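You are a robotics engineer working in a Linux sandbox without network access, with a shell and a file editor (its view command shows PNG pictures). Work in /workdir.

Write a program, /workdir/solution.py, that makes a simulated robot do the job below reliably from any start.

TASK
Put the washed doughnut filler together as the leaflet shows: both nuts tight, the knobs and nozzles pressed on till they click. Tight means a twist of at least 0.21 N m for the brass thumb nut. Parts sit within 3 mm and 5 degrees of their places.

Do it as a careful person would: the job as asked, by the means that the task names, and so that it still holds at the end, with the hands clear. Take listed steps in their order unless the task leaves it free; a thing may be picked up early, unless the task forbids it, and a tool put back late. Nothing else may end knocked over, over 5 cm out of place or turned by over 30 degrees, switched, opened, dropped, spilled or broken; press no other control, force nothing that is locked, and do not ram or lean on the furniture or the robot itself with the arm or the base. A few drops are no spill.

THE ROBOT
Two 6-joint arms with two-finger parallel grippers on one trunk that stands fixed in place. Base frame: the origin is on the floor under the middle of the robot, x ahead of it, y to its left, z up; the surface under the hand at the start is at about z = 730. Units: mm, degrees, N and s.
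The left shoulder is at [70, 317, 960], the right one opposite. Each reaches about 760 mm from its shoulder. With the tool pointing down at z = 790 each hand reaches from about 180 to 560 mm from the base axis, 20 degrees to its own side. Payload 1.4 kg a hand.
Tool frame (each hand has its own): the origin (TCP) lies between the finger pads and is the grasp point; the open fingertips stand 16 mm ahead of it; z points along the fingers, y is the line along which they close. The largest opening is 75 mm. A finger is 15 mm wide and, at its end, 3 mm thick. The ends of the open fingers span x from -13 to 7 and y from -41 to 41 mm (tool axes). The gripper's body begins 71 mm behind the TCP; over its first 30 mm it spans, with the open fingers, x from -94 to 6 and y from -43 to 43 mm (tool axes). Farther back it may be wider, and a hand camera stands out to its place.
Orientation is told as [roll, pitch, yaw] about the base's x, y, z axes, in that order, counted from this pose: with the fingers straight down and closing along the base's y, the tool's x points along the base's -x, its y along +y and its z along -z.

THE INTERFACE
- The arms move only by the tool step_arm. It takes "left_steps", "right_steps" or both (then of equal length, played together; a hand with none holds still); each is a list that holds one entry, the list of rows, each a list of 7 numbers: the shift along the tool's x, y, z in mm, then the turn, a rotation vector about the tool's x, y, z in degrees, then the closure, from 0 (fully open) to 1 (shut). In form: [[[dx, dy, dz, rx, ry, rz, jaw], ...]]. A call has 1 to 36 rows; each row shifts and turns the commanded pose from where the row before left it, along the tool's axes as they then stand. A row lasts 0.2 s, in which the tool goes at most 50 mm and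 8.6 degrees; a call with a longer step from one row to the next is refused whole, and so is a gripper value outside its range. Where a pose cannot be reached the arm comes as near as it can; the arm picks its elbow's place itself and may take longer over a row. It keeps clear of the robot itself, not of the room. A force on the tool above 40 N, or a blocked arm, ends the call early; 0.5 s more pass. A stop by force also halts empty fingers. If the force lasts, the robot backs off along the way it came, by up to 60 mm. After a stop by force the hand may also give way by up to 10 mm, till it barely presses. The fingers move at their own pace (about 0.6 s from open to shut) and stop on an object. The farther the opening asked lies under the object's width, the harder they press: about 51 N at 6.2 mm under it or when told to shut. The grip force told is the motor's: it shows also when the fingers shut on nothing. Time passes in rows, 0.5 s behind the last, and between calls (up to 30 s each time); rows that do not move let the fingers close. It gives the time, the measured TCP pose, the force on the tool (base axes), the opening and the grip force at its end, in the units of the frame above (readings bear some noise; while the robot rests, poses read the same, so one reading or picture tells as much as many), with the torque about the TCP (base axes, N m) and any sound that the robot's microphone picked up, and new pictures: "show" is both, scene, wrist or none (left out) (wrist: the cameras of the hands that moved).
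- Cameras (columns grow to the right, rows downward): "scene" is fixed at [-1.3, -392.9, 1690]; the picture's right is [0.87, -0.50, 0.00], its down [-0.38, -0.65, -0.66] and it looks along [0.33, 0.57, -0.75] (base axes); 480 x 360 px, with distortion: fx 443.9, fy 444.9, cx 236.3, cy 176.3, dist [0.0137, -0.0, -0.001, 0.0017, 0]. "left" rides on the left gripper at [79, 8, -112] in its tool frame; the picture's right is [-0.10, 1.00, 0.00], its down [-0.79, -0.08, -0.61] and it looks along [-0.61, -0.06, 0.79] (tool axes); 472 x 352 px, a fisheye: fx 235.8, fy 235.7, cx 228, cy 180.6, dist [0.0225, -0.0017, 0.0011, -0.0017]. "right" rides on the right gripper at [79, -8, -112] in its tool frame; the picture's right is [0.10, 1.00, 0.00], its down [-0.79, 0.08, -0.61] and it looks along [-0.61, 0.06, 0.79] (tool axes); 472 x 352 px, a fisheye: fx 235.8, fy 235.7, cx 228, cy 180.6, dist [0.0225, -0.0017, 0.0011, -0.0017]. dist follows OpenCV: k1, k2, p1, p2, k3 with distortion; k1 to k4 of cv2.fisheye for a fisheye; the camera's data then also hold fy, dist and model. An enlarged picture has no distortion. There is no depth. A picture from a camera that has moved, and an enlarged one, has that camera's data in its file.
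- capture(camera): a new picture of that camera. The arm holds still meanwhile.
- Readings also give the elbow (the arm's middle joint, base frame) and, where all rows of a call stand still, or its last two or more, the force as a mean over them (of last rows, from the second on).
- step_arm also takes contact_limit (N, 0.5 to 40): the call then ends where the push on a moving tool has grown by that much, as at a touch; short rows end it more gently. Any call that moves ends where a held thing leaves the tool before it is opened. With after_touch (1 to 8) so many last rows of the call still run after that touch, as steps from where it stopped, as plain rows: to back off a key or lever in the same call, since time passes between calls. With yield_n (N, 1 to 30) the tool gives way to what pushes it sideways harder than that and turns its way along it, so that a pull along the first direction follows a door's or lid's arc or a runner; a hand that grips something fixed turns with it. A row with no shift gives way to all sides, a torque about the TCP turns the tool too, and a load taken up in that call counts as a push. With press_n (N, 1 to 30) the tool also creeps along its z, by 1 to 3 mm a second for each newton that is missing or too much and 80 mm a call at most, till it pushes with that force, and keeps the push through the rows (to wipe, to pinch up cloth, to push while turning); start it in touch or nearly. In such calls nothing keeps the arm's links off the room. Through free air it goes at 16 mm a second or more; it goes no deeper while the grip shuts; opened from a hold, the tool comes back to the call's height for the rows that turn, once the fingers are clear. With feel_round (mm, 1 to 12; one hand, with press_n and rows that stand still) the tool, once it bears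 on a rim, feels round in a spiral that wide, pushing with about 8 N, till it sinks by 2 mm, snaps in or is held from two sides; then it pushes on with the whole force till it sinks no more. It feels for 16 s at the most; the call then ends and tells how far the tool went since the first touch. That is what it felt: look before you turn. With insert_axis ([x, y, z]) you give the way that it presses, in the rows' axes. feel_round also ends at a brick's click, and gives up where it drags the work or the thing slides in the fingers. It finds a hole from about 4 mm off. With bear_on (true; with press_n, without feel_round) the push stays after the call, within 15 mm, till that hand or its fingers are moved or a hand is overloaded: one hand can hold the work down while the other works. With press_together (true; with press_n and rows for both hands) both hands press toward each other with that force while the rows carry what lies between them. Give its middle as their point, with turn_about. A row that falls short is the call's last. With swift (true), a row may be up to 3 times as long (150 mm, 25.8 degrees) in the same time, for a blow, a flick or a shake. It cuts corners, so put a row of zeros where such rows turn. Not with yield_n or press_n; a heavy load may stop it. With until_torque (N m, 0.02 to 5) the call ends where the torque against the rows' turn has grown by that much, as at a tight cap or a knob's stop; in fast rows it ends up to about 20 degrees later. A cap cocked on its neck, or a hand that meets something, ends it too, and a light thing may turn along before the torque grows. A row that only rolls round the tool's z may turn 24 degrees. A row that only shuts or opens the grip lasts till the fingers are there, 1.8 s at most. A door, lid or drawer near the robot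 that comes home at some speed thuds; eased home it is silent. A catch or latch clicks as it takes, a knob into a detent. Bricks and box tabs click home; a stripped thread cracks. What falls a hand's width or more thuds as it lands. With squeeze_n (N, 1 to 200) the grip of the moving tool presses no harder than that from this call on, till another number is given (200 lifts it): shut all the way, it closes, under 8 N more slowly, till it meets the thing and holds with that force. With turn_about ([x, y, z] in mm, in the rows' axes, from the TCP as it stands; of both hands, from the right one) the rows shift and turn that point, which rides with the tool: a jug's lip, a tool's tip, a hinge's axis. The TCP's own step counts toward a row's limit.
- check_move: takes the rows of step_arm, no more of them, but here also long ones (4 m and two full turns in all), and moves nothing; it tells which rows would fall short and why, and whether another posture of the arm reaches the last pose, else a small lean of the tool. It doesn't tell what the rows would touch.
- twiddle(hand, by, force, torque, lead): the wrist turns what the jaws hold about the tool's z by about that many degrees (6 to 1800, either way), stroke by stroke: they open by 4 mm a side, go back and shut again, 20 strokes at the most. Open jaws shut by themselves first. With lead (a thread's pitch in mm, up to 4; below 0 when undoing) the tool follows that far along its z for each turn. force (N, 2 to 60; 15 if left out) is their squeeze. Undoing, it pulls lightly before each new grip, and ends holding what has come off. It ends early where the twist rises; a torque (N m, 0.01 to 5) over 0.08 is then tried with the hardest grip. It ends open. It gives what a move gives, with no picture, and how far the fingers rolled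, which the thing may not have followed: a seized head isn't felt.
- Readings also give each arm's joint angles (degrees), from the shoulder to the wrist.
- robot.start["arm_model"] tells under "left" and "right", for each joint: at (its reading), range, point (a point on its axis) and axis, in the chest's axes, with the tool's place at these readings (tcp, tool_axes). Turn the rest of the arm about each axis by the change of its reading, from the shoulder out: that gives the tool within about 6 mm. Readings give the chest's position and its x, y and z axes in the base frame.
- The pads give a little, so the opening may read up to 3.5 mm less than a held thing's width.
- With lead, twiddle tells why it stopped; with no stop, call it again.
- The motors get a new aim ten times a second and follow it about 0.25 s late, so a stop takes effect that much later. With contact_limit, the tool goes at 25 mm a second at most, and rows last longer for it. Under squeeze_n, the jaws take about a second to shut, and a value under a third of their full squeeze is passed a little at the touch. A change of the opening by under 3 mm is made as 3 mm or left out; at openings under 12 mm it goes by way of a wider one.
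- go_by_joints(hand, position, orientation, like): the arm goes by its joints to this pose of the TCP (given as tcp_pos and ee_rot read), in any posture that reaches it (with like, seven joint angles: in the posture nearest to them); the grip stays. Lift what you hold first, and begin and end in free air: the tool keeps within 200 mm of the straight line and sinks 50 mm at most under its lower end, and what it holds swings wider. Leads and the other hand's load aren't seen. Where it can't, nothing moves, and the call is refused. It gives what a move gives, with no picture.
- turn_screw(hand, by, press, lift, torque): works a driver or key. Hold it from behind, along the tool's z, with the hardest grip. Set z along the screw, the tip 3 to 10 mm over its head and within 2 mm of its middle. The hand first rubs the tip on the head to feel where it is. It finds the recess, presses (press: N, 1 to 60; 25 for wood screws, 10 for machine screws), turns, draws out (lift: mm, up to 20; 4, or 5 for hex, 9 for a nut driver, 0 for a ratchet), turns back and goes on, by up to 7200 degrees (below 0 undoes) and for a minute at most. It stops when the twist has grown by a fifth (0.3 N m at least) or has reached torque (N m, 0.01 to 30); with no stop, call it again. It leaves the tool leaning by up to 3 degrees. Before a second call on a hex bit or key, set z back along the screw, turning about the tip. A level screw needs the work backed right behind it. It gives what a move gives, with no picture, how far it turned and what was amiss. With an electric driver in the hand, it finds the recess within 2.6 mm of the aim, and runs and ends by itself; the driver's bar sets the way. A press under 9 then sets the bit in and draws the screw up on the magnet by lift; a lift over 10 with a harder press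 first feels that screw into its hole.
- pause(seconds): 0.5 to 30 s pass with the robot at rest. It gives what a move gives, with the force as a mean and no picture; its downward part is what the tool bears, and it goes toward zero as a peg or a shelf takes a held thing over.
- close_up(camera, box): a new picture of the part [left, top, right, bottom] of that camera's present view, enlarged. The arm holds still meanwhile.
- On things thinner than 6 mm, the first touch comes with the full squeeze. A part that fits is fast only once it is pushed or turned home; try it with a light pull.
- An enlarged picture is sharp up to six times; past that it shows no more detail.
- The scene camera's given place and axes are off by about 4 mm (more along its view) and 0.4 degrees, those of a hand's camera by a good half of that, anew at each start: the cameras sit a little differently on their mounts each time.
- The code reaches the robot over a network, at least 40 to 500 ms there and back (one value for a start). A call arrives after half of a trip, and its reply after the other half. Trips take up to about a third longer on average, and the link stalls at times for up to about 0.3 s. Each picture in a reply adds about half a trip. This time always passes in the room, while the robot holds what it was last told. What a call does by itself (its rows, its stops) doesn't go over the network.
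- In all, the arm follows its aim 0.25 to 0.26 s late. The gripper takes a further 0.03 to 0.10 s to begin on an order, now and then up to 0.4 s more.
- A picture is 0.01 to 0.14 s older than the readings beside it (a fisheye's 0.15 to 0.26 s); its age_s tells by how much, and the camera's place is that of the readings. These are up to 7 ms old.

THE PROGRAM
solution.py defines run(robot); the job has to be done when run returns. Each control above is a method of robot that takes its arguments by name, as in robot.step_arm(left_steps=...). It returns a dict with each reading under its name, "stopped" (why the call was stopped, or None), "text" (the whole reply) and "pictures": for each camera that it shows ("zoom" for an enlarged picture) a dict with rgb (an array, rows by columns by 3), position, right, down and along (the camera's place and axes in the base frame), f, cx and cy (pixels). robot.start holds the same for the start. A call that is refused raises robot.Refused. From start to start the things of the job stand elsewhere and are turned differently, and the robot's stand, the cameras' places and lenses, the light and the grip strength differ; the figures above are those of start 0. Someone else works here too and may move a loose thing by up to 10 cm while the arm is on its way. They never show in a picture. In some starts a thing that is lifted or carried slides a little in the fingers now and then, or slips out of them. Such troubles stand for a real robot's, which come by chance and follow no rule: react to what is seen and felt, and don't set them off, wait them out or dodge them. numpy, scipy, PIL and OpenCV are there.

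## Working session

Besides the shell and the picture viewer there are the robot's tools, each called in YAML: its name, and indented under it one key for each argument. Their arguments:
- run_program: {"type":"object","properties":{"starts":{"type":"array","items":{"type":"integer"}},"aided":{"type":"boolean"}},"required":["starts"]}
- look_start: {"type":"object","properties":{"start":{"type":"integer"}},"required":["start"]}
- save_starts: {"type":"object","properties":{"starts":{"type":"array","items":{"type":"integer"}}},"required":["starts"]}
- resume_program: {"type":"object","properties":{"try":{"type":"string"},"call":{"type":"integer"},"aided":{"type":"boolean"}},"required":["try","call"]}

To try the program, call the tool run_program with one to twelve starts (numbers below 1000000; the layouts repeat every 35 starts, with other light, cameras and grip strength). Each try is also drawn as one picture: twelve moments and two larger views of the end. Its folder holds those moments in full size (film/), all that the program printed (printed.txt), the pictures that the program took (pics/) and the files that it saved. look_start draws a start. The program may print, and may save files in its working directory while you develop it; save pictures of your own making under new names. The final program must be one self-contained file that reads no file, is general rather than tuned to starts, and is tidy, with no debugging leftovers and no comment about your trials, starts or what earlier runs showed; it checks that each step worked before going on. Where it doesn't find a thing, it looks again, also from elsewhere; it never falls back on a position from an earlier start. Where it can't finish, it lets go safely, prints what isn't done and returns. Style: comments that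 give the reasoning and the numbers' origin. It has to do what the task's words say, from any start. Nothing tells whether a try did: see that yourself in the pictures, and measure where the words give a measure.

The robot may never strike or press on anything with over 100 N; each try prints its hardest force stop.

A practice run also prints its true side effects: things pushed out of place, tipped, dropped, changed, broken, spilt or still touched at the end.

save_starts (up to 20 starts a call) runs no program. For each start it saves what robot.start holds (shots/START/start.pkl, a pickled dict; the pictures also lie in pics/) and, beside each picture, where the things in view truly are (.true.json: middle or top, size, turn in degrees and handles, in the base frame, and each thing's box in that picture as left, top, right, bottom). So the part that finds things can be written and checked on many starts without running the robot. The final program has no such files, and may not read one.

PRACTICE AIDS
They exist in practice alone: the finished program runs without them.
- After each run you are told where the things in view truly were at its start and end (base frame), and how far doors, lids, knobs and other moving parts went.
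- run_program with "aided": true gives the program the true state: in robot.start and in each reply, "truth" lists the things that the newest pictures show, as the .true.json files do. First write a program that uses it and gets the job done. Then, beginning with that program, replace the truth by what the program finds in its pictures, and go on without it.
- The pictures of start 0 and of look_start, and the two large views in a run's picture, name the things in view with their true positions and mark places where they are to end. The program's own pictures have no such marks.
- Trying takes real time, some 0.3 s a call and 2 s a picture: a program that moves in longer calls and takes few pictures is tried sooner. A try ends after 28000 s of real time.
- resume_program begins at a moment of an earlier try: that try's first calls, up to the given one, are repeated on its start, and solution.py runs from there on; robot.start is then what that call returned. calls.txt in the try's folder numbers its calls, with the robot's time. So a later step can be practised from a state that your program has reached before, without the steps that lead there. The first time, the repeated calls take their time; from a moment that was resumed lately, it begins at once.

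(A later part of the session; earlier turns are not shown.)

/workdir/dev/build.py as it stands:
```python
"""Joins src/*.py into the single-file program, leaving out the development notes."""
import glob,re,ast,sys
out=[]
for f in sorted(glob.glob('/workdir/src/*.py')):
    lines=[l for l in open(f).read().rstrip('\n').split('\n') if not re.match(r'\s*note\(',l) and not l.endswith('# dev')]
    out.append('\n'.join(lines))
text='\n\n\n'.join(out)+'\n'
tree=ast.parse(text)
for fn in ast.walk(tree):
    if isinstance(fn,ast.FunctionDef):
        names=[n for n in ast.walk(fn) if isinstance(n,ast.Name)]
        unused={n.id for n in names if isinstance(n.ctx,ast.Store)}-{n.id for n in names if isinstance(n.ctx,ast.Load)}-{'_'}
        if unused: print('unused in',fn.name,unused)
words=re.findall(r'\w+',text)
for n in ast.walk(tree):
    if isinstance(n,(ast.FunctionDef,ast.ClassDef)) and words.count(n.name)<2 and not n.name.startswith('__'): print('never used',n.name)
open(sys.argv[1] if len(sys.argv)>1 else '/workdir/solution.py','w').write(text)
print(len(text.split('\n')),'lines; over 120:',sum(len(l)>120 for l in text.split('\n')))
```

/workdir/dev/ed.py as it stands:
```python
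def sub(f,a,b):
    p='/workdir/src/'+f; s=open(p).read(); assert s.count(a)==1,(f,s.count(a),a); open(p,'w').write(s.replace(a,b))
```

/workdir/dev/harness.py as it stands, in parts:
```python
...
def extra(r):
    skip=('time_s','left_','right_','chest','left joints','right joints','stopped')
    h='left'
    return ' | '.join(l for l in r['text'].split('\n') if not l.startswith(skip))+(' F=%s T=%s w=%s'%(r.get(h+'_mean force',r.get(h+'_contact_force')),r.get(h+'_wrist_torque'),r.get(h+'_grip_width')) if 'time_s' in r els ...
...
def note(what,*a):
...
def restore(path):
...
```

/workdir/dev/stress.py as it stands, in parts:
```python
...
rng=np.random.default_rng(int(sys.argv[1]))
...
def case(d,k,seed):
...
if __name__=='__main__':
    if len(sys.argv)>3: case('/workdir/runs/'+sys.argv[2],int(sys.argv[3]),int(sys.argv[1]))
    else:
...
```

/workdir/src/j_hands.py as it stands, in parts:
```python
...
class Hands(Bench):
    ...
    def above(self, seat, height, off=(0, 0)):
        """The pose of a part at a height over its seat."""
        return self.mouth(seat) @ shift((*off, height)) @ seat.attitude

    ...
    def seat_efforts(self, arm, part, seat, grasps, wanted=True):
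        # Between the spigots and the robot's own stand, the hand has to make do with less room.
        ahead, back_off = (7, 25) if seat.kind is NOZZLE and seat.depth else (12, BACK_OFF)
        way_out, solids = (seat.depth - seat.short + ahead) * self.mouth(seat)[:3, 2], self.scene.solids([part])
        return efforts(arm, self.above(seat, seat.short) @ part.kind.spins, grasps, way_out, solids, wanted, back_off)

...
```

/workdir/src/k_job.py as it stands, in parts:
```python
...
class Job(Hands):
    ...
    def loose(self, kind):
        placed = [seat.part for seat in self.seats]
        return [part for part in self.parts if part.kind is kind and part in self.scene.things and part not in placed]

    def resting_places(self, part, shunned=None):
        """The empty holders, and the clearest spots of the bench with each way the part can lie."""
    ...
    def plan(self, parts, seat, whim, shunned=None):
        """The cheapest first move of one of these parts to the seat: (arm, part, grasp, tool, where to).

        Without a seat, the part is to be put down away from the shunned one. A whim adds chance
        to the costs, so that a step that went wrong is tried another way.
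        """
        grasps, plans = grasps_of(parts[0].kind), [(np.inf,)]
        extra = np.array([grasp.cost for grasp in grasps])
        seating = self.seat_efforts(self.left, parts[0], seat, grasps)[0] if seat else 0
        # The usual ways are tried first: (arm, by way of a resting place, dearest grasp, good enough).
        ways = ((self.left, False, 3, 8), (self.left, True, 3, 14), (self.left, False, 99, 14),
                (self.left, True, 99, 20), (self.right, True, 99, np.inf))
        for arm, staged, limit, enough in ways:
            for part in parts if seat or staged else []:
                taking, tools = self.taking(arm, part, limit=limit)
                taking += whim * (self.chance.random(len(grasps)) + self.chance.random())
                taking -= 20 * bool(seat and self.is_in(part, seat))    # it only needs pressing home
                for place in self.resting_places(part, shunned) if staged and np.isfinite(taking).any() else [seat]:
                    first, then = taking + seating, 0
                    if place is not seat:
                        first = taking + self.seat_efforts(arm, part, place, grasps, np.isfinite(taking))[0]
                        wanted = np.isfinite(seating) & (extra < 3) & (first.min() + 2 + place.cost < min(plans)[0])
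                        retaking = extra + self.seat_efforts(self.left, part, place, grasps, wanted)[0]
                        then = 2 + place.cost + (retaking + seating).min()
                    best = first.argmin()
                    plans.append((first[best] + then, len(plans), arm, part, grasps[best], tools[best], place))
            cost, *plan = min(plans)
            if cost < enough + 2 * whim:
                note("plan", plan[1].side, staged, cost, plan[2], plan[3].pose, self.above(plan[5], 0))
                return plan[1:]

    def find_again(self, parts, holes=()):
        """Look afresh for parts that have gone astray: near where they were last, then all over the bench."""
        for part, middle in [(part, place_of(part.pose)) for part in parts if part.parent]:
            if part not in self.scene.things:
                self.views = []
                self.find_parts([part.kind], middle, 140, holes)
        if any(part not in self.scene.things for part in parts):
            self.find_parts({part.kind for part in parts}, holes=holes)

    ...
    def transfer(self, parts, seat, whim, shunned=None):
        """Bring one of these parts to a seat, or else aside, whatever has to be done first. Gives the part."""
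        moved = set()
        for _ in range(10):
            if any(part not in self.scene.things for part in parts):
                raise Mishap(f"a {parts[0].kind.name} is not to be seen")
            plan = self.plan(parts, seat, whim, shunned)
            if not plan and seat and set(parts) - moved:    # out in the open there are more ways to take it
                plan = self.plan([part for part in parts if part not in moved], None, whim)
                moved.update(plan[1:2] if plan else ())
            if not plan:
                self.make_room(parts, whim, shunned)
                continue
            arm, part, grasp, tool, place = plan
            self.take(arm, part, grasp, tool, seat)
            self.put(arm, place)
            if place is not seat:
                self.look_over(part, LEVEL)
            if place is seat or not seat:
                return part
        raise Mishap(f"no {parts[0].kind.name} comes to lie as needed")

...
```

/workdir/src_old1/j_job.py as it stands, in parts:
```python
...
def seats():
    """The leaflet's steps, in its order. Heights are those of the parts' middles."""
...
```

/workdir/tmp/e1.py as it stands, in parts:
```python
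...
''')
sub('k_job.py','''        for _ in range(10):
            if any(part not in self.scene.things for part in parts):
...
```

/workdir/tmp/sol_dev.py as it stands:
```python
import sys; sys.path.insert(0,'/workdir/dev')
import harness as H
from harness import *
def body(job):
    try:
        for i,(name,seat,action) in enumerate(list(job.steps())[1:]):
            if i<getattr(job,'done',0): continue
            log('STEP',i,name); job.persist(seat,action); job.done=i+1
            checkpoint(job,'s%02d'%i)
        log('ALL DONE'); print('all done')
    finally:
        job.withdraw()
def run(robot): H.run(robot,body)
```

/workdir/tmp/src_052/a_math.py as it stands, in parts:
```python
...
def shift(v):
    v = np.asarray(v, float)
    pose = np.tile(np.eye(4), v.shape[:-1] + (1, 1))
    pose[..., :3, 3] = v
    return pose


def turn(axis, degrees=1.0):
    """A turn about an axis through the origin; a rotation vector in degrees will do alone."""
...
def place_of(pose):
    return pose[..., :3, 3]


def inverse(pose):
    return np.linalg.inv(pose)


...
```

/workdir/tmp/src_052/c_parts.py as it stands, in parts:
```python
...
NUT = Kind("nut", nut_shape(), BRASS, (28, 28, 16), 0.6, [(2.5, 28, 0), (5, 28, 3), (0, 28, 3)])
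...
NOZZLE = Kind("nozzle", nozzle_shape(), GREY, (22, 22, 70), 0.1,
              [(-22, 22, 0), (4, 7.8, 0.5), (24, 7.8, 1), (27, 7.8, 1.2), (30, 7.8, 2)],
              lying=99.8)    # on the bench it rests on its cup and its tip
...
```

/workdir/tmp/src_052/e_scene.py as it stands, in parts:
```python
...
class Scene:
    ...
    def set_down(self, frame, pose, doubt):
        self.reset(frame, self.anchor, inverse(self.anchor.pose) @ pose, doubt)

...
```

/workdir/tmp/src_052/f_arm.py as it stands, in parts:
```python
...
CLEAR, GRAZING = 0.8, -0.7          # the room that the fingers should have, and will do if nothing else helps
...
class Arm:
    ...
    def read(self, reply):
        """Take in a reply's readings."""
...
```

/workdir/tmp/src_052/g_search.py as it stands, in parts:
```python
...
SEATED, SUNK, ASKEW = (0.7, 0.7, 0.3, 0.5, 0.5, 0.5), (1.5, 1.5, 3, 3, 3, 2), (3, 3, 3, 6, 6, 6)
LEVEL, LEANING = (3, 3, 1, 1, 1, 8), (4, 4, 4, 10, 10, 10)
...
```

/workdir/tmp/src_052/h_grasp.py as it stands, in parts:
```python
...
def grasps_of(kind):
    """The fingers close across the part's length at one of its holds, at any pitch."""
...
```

```bash
cd /workdir; python - <<'EOF'
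import sys; sys.path.insert(0,'dev')
from ed import sub
sub('k_job.py','''            if not plan and seat and set(parts) - moved:    # out in the open there are more ways to take it
                plan''','''            if not plan and seat and self.left.margin <= GRAZING and set(parts) - moved:
                # One that can only be taken the wrong way for its seat may be taken any way in the open.
                plan''')
EOF
(T=140 python dev/stress.py 992682 046_start78 16; T=140 python dev/stress.py 722552 049_start29 16) > tmp/a.txt 2>&1 &
T=140 python dev/stress.py 258813 049_start35 16;  T=140 python dev/stress.py 496414 049_start25 17; wait; cat tmp/a.txt; cat src/h_grasp.py
```

```text
SLOW 049_start35 16 258813 x372 nozzle fell [ -83. -280.   47.] z [0. 0. 1.] [room ]4>[room ][tip 2 30][room ][tip 2 30][room ][tip 2 30][room ][tip 2 30][room ][tip 2 30][room ][tip 2 30] @transfer/plan/seat_efforts/efforts 140s
SLOW 049_start25 17 496414 x387 nozzle fell [-132. -129.   35.] z [0. 0. 1.] [room ]4>[room ][tip 2 30][room ][tip 2 30][room ] @transfer/make_room/sweep/plan_push 140s
SLOW 046_start78 16 992682 x352 nozzle fell [-113. -307.   46.] z [0. 0. 1.] [room ]4>[room ][tip 3 30][room ][tip 3 30][room ][tip 3 30] @transfer/plan/seat_efforts/efforts 140s
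ok 049_start29 16 722552 x372 nozzle fell [-118.  -95.    9.] z [-0.2 -1.  -0.2] [room ]4>[room ][tip 7 30][room ][tip 6 30][room ][tip 7 30]5 102s
# ---------------------------------------------------------------------------------------------
# Grasps. A part is taken with a grasp that also suits the place it goes to; if there is none,
# it is first put down somewhere else, or another way up, by either arm.
# ---------------------------------------------------------------------------------------------
class Grasp:
    """The tool's pose in a part's frame, the width that it spans, and how far it opens for it."""

    def __init__(self, pose, width, opening, cost=0.0):
        self.pose, self.width, self.opening, self.cost = pose, width, opening, cost


@functools.cache
def grasps_of(kind):
    """The fingers close across the part's length at one of its holds, at any pitch."""
    # Where on the pads the part is pinched (x, z), and the cost: the tips are for parts that lie low.
    pinches = [(-3, 8, 0), (-1, 11.5, 0.4)] + [(0, 9.5, 0)] * (kind is NUT) + [(1, 12.5, 3)] * (kind in (BALL, NUT))
    pitches = [0] if kind is BALL else range(-170, 190, 10) if kind.is_round else range(-50, 60, 10)
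    if kind is NUT:
        pitches = [*pitches, *lattice((-45, -35, 35, 45), (0, 180)).sum(1)]
    if kind is PISTON:   # it also serves as a poker, at the very end of the arm's reach
        pitches = [*pitches, -25, -15, 15, 25]
    if kind is NOZZLE:   # there is little room between the clamp plate and the robot's stand
        pitches = [*range(-120, -50, 10), *range(-45, 50, 15), *np.arange(50, 101, 2.5), 110, 120]
    frames = [((shift(along * Z) if kind.is_round else shift(along * Y) @ turn(Z, 90)) @ turn(Y, pitch), width, cost)
              for along, width, cost in kind.holds for pitch in pitches]
    if kind in (BARREL, NUT):   # end to end, for one that lies far away
        frames.append((turn(X, 90), kind.size[2], 2))
    grasps = [Grasp(frame @ DOWN @ shift((-x, 0, -z)), width, min(75, width + play), cost + tips + tight)
              for frame, width, cost in frames for x, z, tips in pinches for play, tight in ((15, 0), (8, 1.5))]
    hands = np.array([apply(grasp.pose, HAND[:, :3] + grasp.width / 2 * HAND[:, 4:] * Y) for grasp in grasps])
    return np.array(grasps)[(gap(kind.shape.solids, hands, 50) > HAND[:, 3] - 0.6).all(1)]


# The shut fingers with the back of either one, which slopes by 9 degrees, flat on a nozzle's tip.
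PRODS = [Grasp(shift(35 * Z) @ turn(X, side * 99) @ shift((5, side * 4.5, -6)), 0, 0) for side in (1, -1)]
# The shut fingers as a thing to push with, leaning any way about their tips.
POKES = [Grasp(turn(X, roll) @ turn(Y, pitch) @ DOWN @ shift((2, 0, -13)), 0, 0)
         for roll in (0, 20, -20, 40, -40) for pitch in (0, 20, -20, 40, -40)]
# A piston that is pushed with may lean about its foot by so little.
LEANS = np.array([np.eye(4), *(turn(axis, lean) for lean in (4, 8) for axis in circle(4))])


def efforts(arm, poses, grasps, way_out, solids, wanted=True, back_off=BACK_OFF, pushed=()):
    """What each wanted grasp costs on a part at the best of these poses, and the tool pose for it.

    The part comes free by the shift `way_out`; the `pushed` solids count only before that.
    """
    tools = poses @ np.array([grasp.pose for grasp in grasps])[:, None]
    costs = 3 * (1 + tools[..., 2, 2])    # the fingers had best point down
    costs[(costs > 3.3) | (leeway(joints_of(tools, arm.shoulder)) < -4) | ~np.reshape(wanted, (-1, 1))] = np.inf
    wide, shut = np.transpose([(grasp.opening, grasp.width) for grasp in grasps])
    for lift, back, openings in (0, 0, wide), (1, 0, shut), (0, 1, wide), (0.3, 0, shut), (0, 0.4, wide), (0, 0, shut):
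        alive = np.nonzero(np.isfinite(costs))
        if not len(alive[0]) or back and not back_off:
            continue
        stations = shift(lift * way_out) @ tools[alive] @ shift(-back * back_off * Z)
        joints = arm.readings_for(stations)
        spare = arm.spare(joints)
        gaps = arm.gaps(np.nan_to_num(joints), openings[alive[0]], solids + [*pushed] * (not lift))
        cost = ((7 - gaps).clip(0) ** 2).sum(1) / 120 + (15 - spare).clip(0) ** 2 / 200
        cost += 4 * np.exp(-(norm((np.nan_to_num(joints)[:, None] - arm.snags) * LEVERS) / 60) ** 2).sum(1)
        if back == 1:   # from here the camera has to see the part
            cost += 3 * ~in_sight(solids, place_of(stations @ arm.camera.local), place_of(poses[0]))
        cost *= bool(lift or openings is wide)
        costs[alive] += np.where((spare < 0) | (gaps.min(1) < arm.margin), np.inf, cost)
    return costs.min(1), tools[np.arange(len(grasps)), costs.argmin(1)]
```

```bash
cd /workdir; python - <<'EOF'
import sys; sys.path.insert(0,'dev')
from ed import sub
sub('k_job.py','''        seating = self.seat_efforts(self.left, parts[0], seat, grasps)[0] if seat else 0
''','''        seating = self.seat_efforts(self.left, parts[0], seat, grasps)[0] if seat else 0 * extra
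        if not np.isfinite(seating).any():
            return None
        usual = np.isfinite(seating) & (extra < extra[np.isfinite(seating)].min() + 3)    # for a second taking
''')
sub('k_job.py','''                        wanted = np.isfinite(seating) & (extra < 3) & (first.min() + 2 + place.cost < min(plans)[0])
''','''                        wanted = usual & (first.min() + 2 + place.cost < min(plans)[0])
''')
EOF
(T=140 python dev/stress.py 992682 046_start78 16; T=140 python dev/stress.py 722552 049_start29 16) > tmp/a.txt 2>&1 &
T=140 python dev/stress.py 258813 049_start35 16;  T=140 python dev/stress.py 496414 049_start25 17; wait; cat tmp/a.txt
```

```text
SLOW 049_start35 16 258813 x372 nozzle fell [ -83. -280.   47.] z [0. 0. 1.] [room ]4>[room ][tip 2 30][room ][tip 2 30][room ][tip 2 30][room ][tip 2 30][room ][tip 2 30][room ] @transfer/make_room/sweep/plan_push 140s
SLOW 049_start25 17 496414 x387 nozzle fell [-132. -129.   35.] z [0. 0. 1.] [room ]4>[room ][tip 2 30][room ][tip 2 30][room ] @transfer/make_room/sweep/plan_push 140s
SLOW 046_start78 16 992682 x352 nozzle fell [-113. -307.   46.] z [0. 0. 1.] [room ]4>[room ][tip 3 30][room ][tip 3 30][room ] @transfer/make_room/sweep/plan_push 140s
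ok 049_start29 16 722552 x372 nozzle fell [-118.  -95.    9.] z [-0.2 -1.  -0.2] [room ]4>[room ][tip 7 30][room ][tip 6 30][room ][tip 7 30]5 106s
```

```bash
cd /workdir; cat > tmp/nz.py <<'EOF'
import sys; sys.path.insert(0,'/workdir/dev')
import dry as D, harness as H
from harness import *
d,k=sys.argv[1],int(sys.argv[2])
job=restore('runs/'+d+'/ck_prepared.pkl'); sc=job.scene; seat=job.seats[k]
for s in job.seats[:k]:
    s.part=job.loose(s.kind)[0]; sc.set_down(s.part,job.above(s,-7.8*(s.kind is NUT)),SUNK)
part=job.loose(NOZZLE)[0]; g=grasps_of(NOZZLE); extra=np.array([x.cost for x in g]); print(len(g))
def desc(i): return '%s z%s c%.1f'%(place_of(g[i].pose).round(),g[i].pose[:3,2].round(2),g[i].cost)
for m in CLEAR,GRAZING:
    job.left.margin=m
    seating=job.seat_efforts(job.left,part,seat,g)[0]; print('margin',m,np.isfinite(seating).sum(),np.sort(extra[np.isfinite(seating)]).round(1)[:12])
for i in np.argsort(seating+extra)[:6]: print('  seat',desc(i),seating[i].round(1))
sc.set_down(part,job.body.pose@shift((-130,-130,35)),LEVEL)
places=job.resting_places(part); print(len(places))
taking=job.taking(job.left,part)[0]; print('taking',np.isfinite(taking).sum())
for p in places:
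    pose=job.above(p,0)
    a=taking+job.seat_efforts(job.left,part,p,g,np.isfinite(taking))[0]; b=seating+extra+job.seat_efforts(job.left,part,p,g,np.isfinite(seating))[0]
    if np.isfinite(b.min()) or p.cost<2 or p is places[5]: print(place_of(p.local).round(),pose[:3,2].round(1),p.cost,'%.1f %.1f'%(a.min(),b.min()))
EOF
python tmp/nz.py 049_start35 16 | cut -c1-150 | head -60; sed -n '/^class Kind/,/^def /p' src/c_parts.py | head -40
```

```text
638
margin 0.8 16 [1.2 1.4 1.6 1.6 2.  2.  2.4 2.4 2.7 2.9 3.1 3.1]
margin -0.7 18 [1.2 1.4 1.6 1.6 2.  2.  2.4 2.4 2.4 2.7 2.9 3.1]
  seat [11.  0. 33.] z[-0.98  0.   -0.22] c2.4 1.9
  seat [11.  0. 30.] z[-0.98  0.   -0.22] c1.6 2.7
  seat [11.  0. 33.] z[-0.98  0.   -0.17] c2.4 2.3
  seat [ 7.  0. 32.] z[-0.98  0.   -0.22] c1.2 3.7
  seat [ 7.  0. 34.] z[-0.98  0.   -0.17] c2.0 3.0
  seat [11.  0. 31.] z[-0.97  0.   -0.26] c1.6 3.4
53
taking 220
[ -63. -248.   21.] [-1.  0.  0.] 0 inf inf
[-130.  435.   35.] [ 0. -0.  1.] 1 0.4 inf
[-130.  435.    9.] [ 0.   1.  -0.2] 3 inf inf
[-115.  -90.   35.] [ 0. -0.  1.] 1 0.4 inf
[-25. 435.  35.] [ 0. -0.  1.] 1 0.4 inf
[-115.   90.   35.] [ 0. -0.  1.] 1 0.4 inf
class Kind:
    """A sort of part: shape, colour, the poses that look the same, and the ways it can rest."""

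    def __init__(self, name, shape, colour, size, weight, holds, is_round=True, lying=90):
        self.name, self.shape, self.colour, self.size = name, shape, colour, np.array(size, float)
        self.weight, self.is_round = weight, is_round     # in N
        self.holds = holds     # where along its length it may be gripped, its width there, and a cost
        # How far it is lifted straight up: out of a holder, or just off the bench.
        self.lift = (10 if name in ("ball", "barrel", "nut") else 25) * Z
        self.spins = turn(Z, np.arange(0, 360, 15 if is_round else 180))
        # It rests upright, lying or, if it has no thin end, upside down.
        self.rests = [np.eye(4), turn(Y, lying), turn(X, 180)][:2 if size[2] > 2 * size[0] else 3]
        if shape.radius:    # a ball looks the same at any tilt
            tilts = turn(Y, [*range(-50, -30, 5), *range(-30, 31, 10), *range(35, 51, 5)])
            self.spins, self.rests = (self.spins[:, None] @ tilts).reshape(-1, 4, 4), self.rests[:1]

    def height(self, pose):
        """How far the part's middle is above its lowest point."""
        up = pose[2, :3]
        if not self.shape.cones:
            return self.shape.radius or np.abs(up) @ self.size / 2
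        return (np.reshape([cone[1:] for cone in self.shape.cones], (-1, 2)) @ [norm(up[:2]), -up[2]]).max()


BODY, LEAFLET, ROOM, STAND = body_shape(), leaflet_shape(), room_shape(), stand_shape()
DEEP_TRAY, FLAT_TRAY = deep_tray_shape(), flat_tray_shape()
BALL = Kind("ball", ball_shape(), RED, (19, 19, 19), 0, [(0, 19, 0)])
BARREL = Kind("barrel", barrel_shape(), GREY, (36, 36, 60), 1.8, [(16, 36, 0), (0, 36, 0.3), (-16, 36, 3)])
NUT = Kind("nut", nut_shape(), BRASS, (28, 28, 16), 0.6, [(2.5, 28, 0), (5, 28, 3), (0, 28, 3)])
PISTON = Kind("piston", piston_shape(), GREY, (27, 27, 119), 0.7, [(24, 27, 0), (0, 27, 1)])
KNOB = Kind("knob", knob_shape(), BLACK, (24, 24, 25), 0.1, [(3, 24, 0)])
NOZZLE = Kind("nozzle", nozzle_shape(), GREY, (22, 22, 70), 0.1,
              [(-22, 22, 0), (4, 7.8, 0.5), (24, 7.8, 1), (27, 7.8, 1.2), (30, 7.8, 2)],
              lying=99.8)    # on the bench it rests on its cup and its tip
PLATE = Kind("plate", slab_shape(50, 236, [(y, 14.4) for y in ROW] + [(y, 4.8) for y in STUDS]),
             GREY, (50, 236, 12), 2.5, [(0, 50, 0), (12, 50, 1), (-12, 50, 1)], False)
BAR = Kind("bar", slab_shape(26, 150, [(y, 4.8) for y in ROW]),
           RED, (26, 150, 12), 0.6, [(y, 26, abs(y) / 25) for y in (0, 14, -14, 52, -52)], False)
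TIPS = Kind("fingertips", tips_shape(), GREY, (14, 14, 6), 0, [])    # the shut ones, as a thing to push with
# The radius of a ring that only a part's foot has: a hole, or a boss that may stand out by 5 mm.
```

```bash
cd /workdir; python - <<'EOF'
import sys; sys.path.insert(0,'dev')
from ed import sub
sub('k_job.py','''        moved = set()
''','')
sub('k_job.py','''            if not plan and seat and self.left.margin <= GRAZING and set(parts) - moved:
                # One that can only be taken the wrong way for its seat may be taken any way in the open.
                plan = self.plan([part for part in parts if part not in moved], None, whim)
                moved.update(plan[1:2] if plan else ())
''','''            if not plan and seat and self.left.margin <= GRAZING:
                plan = self.detour(parts, seat, whim)
''')
sub('k_job.py','''    def find_again(self''','''    def detour(self, parts, seat, whim):
        """The first of up to four moves to the seat, for a part that has to be turned over by stages."""
        arm, grasps = self.left, grasps_of(seat.kind)
        extra = np.array([grasp.cost for grasp in grasps])
        for part in parts:
            taking, tools = self.taking(arm, part)
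            if not np.isfinite(taking).any():
                continue
            places = self.resting_places(part)
            putting = np.array([self.seat_efforts(arm, part, place, grasps)[0] for place in places])
            stop = np.array([2 + place.cost + whim * self.chance.random() for place in places])
            onward = seating = self.seat_efforts(arm, part, seat, grasps)[0]    # to the end, with each grasp
            for _ in range(3):
                by_way_of = putting + (stop + (putting + extra + onward).min(1))[:, None]
                onward = np.minimum(seating, by_way_of.min(0))
            place, best = np.unravel_index((taking + by_way_of).argmin(), by_way_of.shape)
            note("plan", "left", True, taking[best] + by_way_of[place, best], part, grasps[best].pose, "detour")
            if np.isfinite(taking[best] + by_way_of[place, best]):
                return arm, part, grasps[best], tools[best], places[place]

    def find_again(self''')
s=open('dev/stress.py').read()
s=s.replace("    if len(sys.argv)>3: case(","    if len(sys.argv)>3 and sys.argv[2].isdigit():\n      ks=[int(k) for k in sys.argv[3].split(',')]; ls=[int(k) for k in sys.argv[4].split(',')] if len(sys.argv)>4 else list(best)\n      for _ in range(int(sys.argv[2])):\n        try: case(best[rng.choice(ls)],int(rng.choice(ks)),int(rng.integers(1e6)))\n        except Exception: traceback.print_exc()\n    elif len(sys.argv)>3: case(")
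open('dev/stress.py','w').write(s)
EOF
(T=100 timeout 400 python dev/stress.py 11 100 18 0,4,8,10,25,29 > tmp/st1.txt 2>&1 &) ; T=100 timeout 400 python dev/stress.py 12 200 7,8 > tmp/st2.txt 2>&1; sleep 2; cut -c1-200 tmp/st1.txt; cut -d' ' -f1 tmp/st2.txt | sort | uniq -c; grep -h -e ^FAIL -e '!!' -e ^SLOW -e '>.*>' tmp/st2.txt | cut -c1-220
```

```text
ok 049_start35 18 128570 x372 nozzle moved [ 104. -273.   21.] z [-0.6  0.8 -0.2] 7>4 8s
ok 049_start25 18 499277 x387 nozzle moved [ -41. -249.   21.] z [ 1.   0.  -0.2] 8 1s
ok 040_start80 18 601498 x372 nozzle moved [  79. -177.   20.] z [-1.  -0.  -0.2] 7>4 8s
ok 049_start25 18 28689 x387 nozzle moved [ 104. -185.    9.] z [-0.8  0.5 -0.2] [room ][room ][tip 3 30]7>4 19s
ok 046_start78 18 147926 x352 nozzle fell [ -79. -123.    8.] z [-0.1 -1.  -0.2] 9r>5 10s
ok 046_start78 18 928211 x352 nozzle moved [  15. -266.   20.] z [-0.8 -0.6 -0.2] 8>5 7s
ok 040_start80 18 70420 x372 nozzle moved [ -74. -214.   20.] z [ 0.7 -0.7 -0.2] 7r>4 11s
ok 040_start80 18 129773 x372 nozzle moved [  57. -232.   20.] z [ 0.9 -0.4 -0.2] [room ]14r>4 20s
ok 049_start25 18 948328 x387 nozzle fell [ -17. -252.   47.] z [0. 0. 1.] 10>4 7s
ok 049_start29 18 621883 x372 nozzle moved [ -27. -188.   21.] z [ 1.   0.2 -0.2] 8 2s
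ok 049_start29 18 368993 x372 nozzle fell [  45. -129.   41.] z [0. 0. 1.] [room ]14>5 22s
ok 049_start35 18 511390 x372 nozzle moved [ 148. -244.   21.] z [ 0.5  0.8 -0.2] 8>4 8s
ok 046_start78 18 662842 x352 nozzle fell [-83. -91.   8.] z [ 0.9  0.3 -0.2] [room ][room ][tip 10 80][tip 6 55][tip 4 30]15>9>5 63s
ok 049_start29 18 275308 x372 nozzle moved [  29. -244.   21.] z [-0.8 -0.5 -0.2] 8> 9s
ok 049_start29 18 137968 x372 nozzle fell [ -50. -168.   21.] z [-0.8 -0.6 -0.2] 13>8 9s
ok 046_start78 18 788039 x352 nozzle fell [  37. -202.   46.] z [0. 0. 1.] 11>5 8s
ok 046_start109 18 670360 x394 nozzle fell [  83. -210.   21.] z [ 0.8  0.5 -0.2] 9>4 8s
ok 046_start78 18 512382 x352 nozzle moved [  25. -269.   20.] z [-0.8  0.6 -0.2] 8>5 8s
ok 049_start29 18 816736 x372 nozzle moved [ -21. -167.   21.] z [-1.  -0.1 -0.2] 14>8 15s
ok 049_start29 18 549075 x372 nozzle fell [ -16. -158.   47.] z [0. 0. 1.] [room ]14>5 26s
ok 049_start29 18 980913 x372 nozzle moved [ 112. -199.   21.] z [ 0.9  0.5 -0.2] 13>8 8s
ok 049_start35 18 204509 x372 nozzle moved [  -7. -239.   21.] z [-0.5  0.8 -0.2] 7>4 8s
ok 046_start109 18 553730 x394 nozzle moved [ -39. -252.   21.] z [ 0.7  0.7 -0.2] 7>4 8s
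ok 049_start25 18 483624 x387 nozzle fell [ -57. -102.    9.] z [ 0.1 -1.  -0.2] 9> 3s
ok 049_start29 18 353274 x372 nozzle moved [  71. -259.   21.] z [ 0.4  0.9 -0.2] 8 1s
ok 049_start29 18 591595 x372 nozzle fell [ -12. -150.   47.] z [0. 0. 1.] [room ]14>5 23s
ok 049_start25 18 235301 x387 nozzle fell [  35. -201.   47.] z [0. 0. 1.] 9>4 6s
ok 040_start80 18 802202 x372 nozzle fell [-114.  -86.    9.] z [-0.2 -1.  -0.2] 8>4 7s
ok 049_start29 18 867333 x372 nozzle moved [ 111. -183.   21.] z [ 0.1 -1.  -0.2] 13>8 6s
ok 049_start29 18 128759 x372 nozzle fell [-98. -55.   9.] z [ 0.6  0.7 -0.2] [room ][room ][tip 3 30]10>5 24s
ok 049_start25 18 467073 x387 nozzle fell [ -59. -108.   35.] z [0. 0. 1.] 10>4 6s
ok 049_start25 18 277144 x387 nozzle moved [ -67. -216.   21.] z [-0.3 -0.9 -0.2] 6 1s
ok 049_start35 18 83116 x372 nozzle moved [  -6. -216.   21.] z [-1.  -0.1 -0.2] 7>4 7s
ok 049_start29 18 895944 x372 nozzle moved [  34. -228.   21.] z [ 1.   0.2 -0.2] 8 1s
ok 046_start109 18 429948 x394 nozzle fell [  83. -242.   21.] z [-0.8 -0.6 -0.2] 7>4 8s
ok 046_start109 18 147691 x394 nozzle fell [ -60. -239.   47.] z [0. 0. 1.] 11>4 6s
      1 FAIL
     40 ok
FAIL 040_start53 7 581913 x435 nut fell [ 10. 122.  14.] z [ 0.  0. -1.] [room ][room ][tip 14 130][tip inf 180][pis 12 105][pis 12 105][pis inf 180][tip inf 180][pis inf 180][pis inf 180][pis inf 180]!!the nut lies wher
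ok 049_start25 8 533992 x387 nut fell [  41. -146.    8.] z [ 0. -0. -1.] [room 1nozzle]6>[room ]23>14>2 66s
```

```bash
cd /workdir; cat > tmp/one.py <<'EOF'
# one.py RUN k x y z flip : a part lying so
import sys; sys.path.insert(0,'/workdir/dev')
import dry as D, harness as H
from harness import *
d,k=sys.argv[1],int(sys.argv[2]); p=[float(v) for v in sys.argv[3:7]]
job=restore('runs/'+d+'/ck_prepared.pkl'); sc=job.scene; seat=job.seats[k]
for s in job.seats[:k]:
    s.part=job.loose(s.kind)[0]; sc.set_down(s.part,job.above(s,-7.8*(s.kind is NUT)),SUNK)
part=job.loose(seat.kind)[0]; sc.set_down(part,job.body.pose@shift(p[:3])@turn(X,p[3]),LEVEL); t=time.time()
o=H.note
def nt(w,*a):
    o(w,*a)
    if w in('push','plan'): D.OUT.append(str(place_of(inverse(job.body.pose)@part.pose).round().astype(int)[:2]).replace(' ',',').replace(',,',','))
H.note=nt
try: job.transfer([part],seat,0); r='ok'
except Mishap as m: r=str(m)
print(r,''.join(D.OUT),'%.0fs'%(time.time()-t))
EOF
(timeout 300 python tmp/one.py 052_start329 8 139 145 8 180; timeout 200 python tmp/one.py 052_start329 8 35 143 8 180) > tmp/a.txt 2>&1 &
timeout 300 python tmp/one.py 040_start53 7 10 122 14 180; wait; cat tmp/a.txt; sed -n '/^def body_shape/,/^def deep/p' src/c_parts.py
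```

```text
the nut lies where it cannot be got at [room ][room ][tip 14 130][,10,122][tip inf 180][,40,122][pis inf 180][,40,122][pis inf 180][,40,122][pis inf 180][,40,122] 21s
ok [room ]21>[139,145]14>[-130,420]2[-130,,30] 51s
ok [room ][room ][tip 11 105][,35,143][tip 14 130][,65,143][tip inf 180][,95,143][pis 7 30][,95,143][pis 7 30][,95,143][room 1piston]3>[125,143]25>[125,143]16>[-130,420]3[-130,420] 77s
def body_shape():
    shape = Shape()
    shape.box((-32.8, 32.8), (-120.3, 120.3), (32, 75), [75], True)    # valve block
    shape.line((-32.8, -120, 32), (-32.8, 120, 32))
    shape.box((-38.5, 121), (-130, 130), (0, 6.3), [6.3])              # foot
    shape.box((-26, 106), (-100, 100), (6, 32))                        # red plinth
    shape.box((30, 116), (-76, 76), (30, 110))                         # hopper
    shape.box((55, 119), (-82.7, 82.7), (100, 135.5), [135.5])
    for y in ROW:   # a barrel's seat, and the spigot in front of it
        shape.ring((0, y, 75), 19.2)
        shape.lathe([(11, 32.8, 11, 37), (5, 37, 5, 51)], [(11, 37), (3.7, 52.6)],
                    shift((0, y, 50.6)) @ turn(Y, -90))
    for y in STUDS:
        shape.lathe([(3.3, 75, 3.3, 136), (4, 136, 4, 151)], [(3.4, 152)], shift(y * Y))
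    return shape


def deep_tray_shape():
```

```bash
cd /workdir; cp -r src tmp/src_054; cp tmp/sol_dev.py solution.py; python dev/build.py tmp/try.py && awk 'length>120' tmp/try.py; python -m pyflakes tmp/try.py 2>&1 | head
```

```text
2436 lines; over 120: 0
python3.13: No module named pyflakes
```

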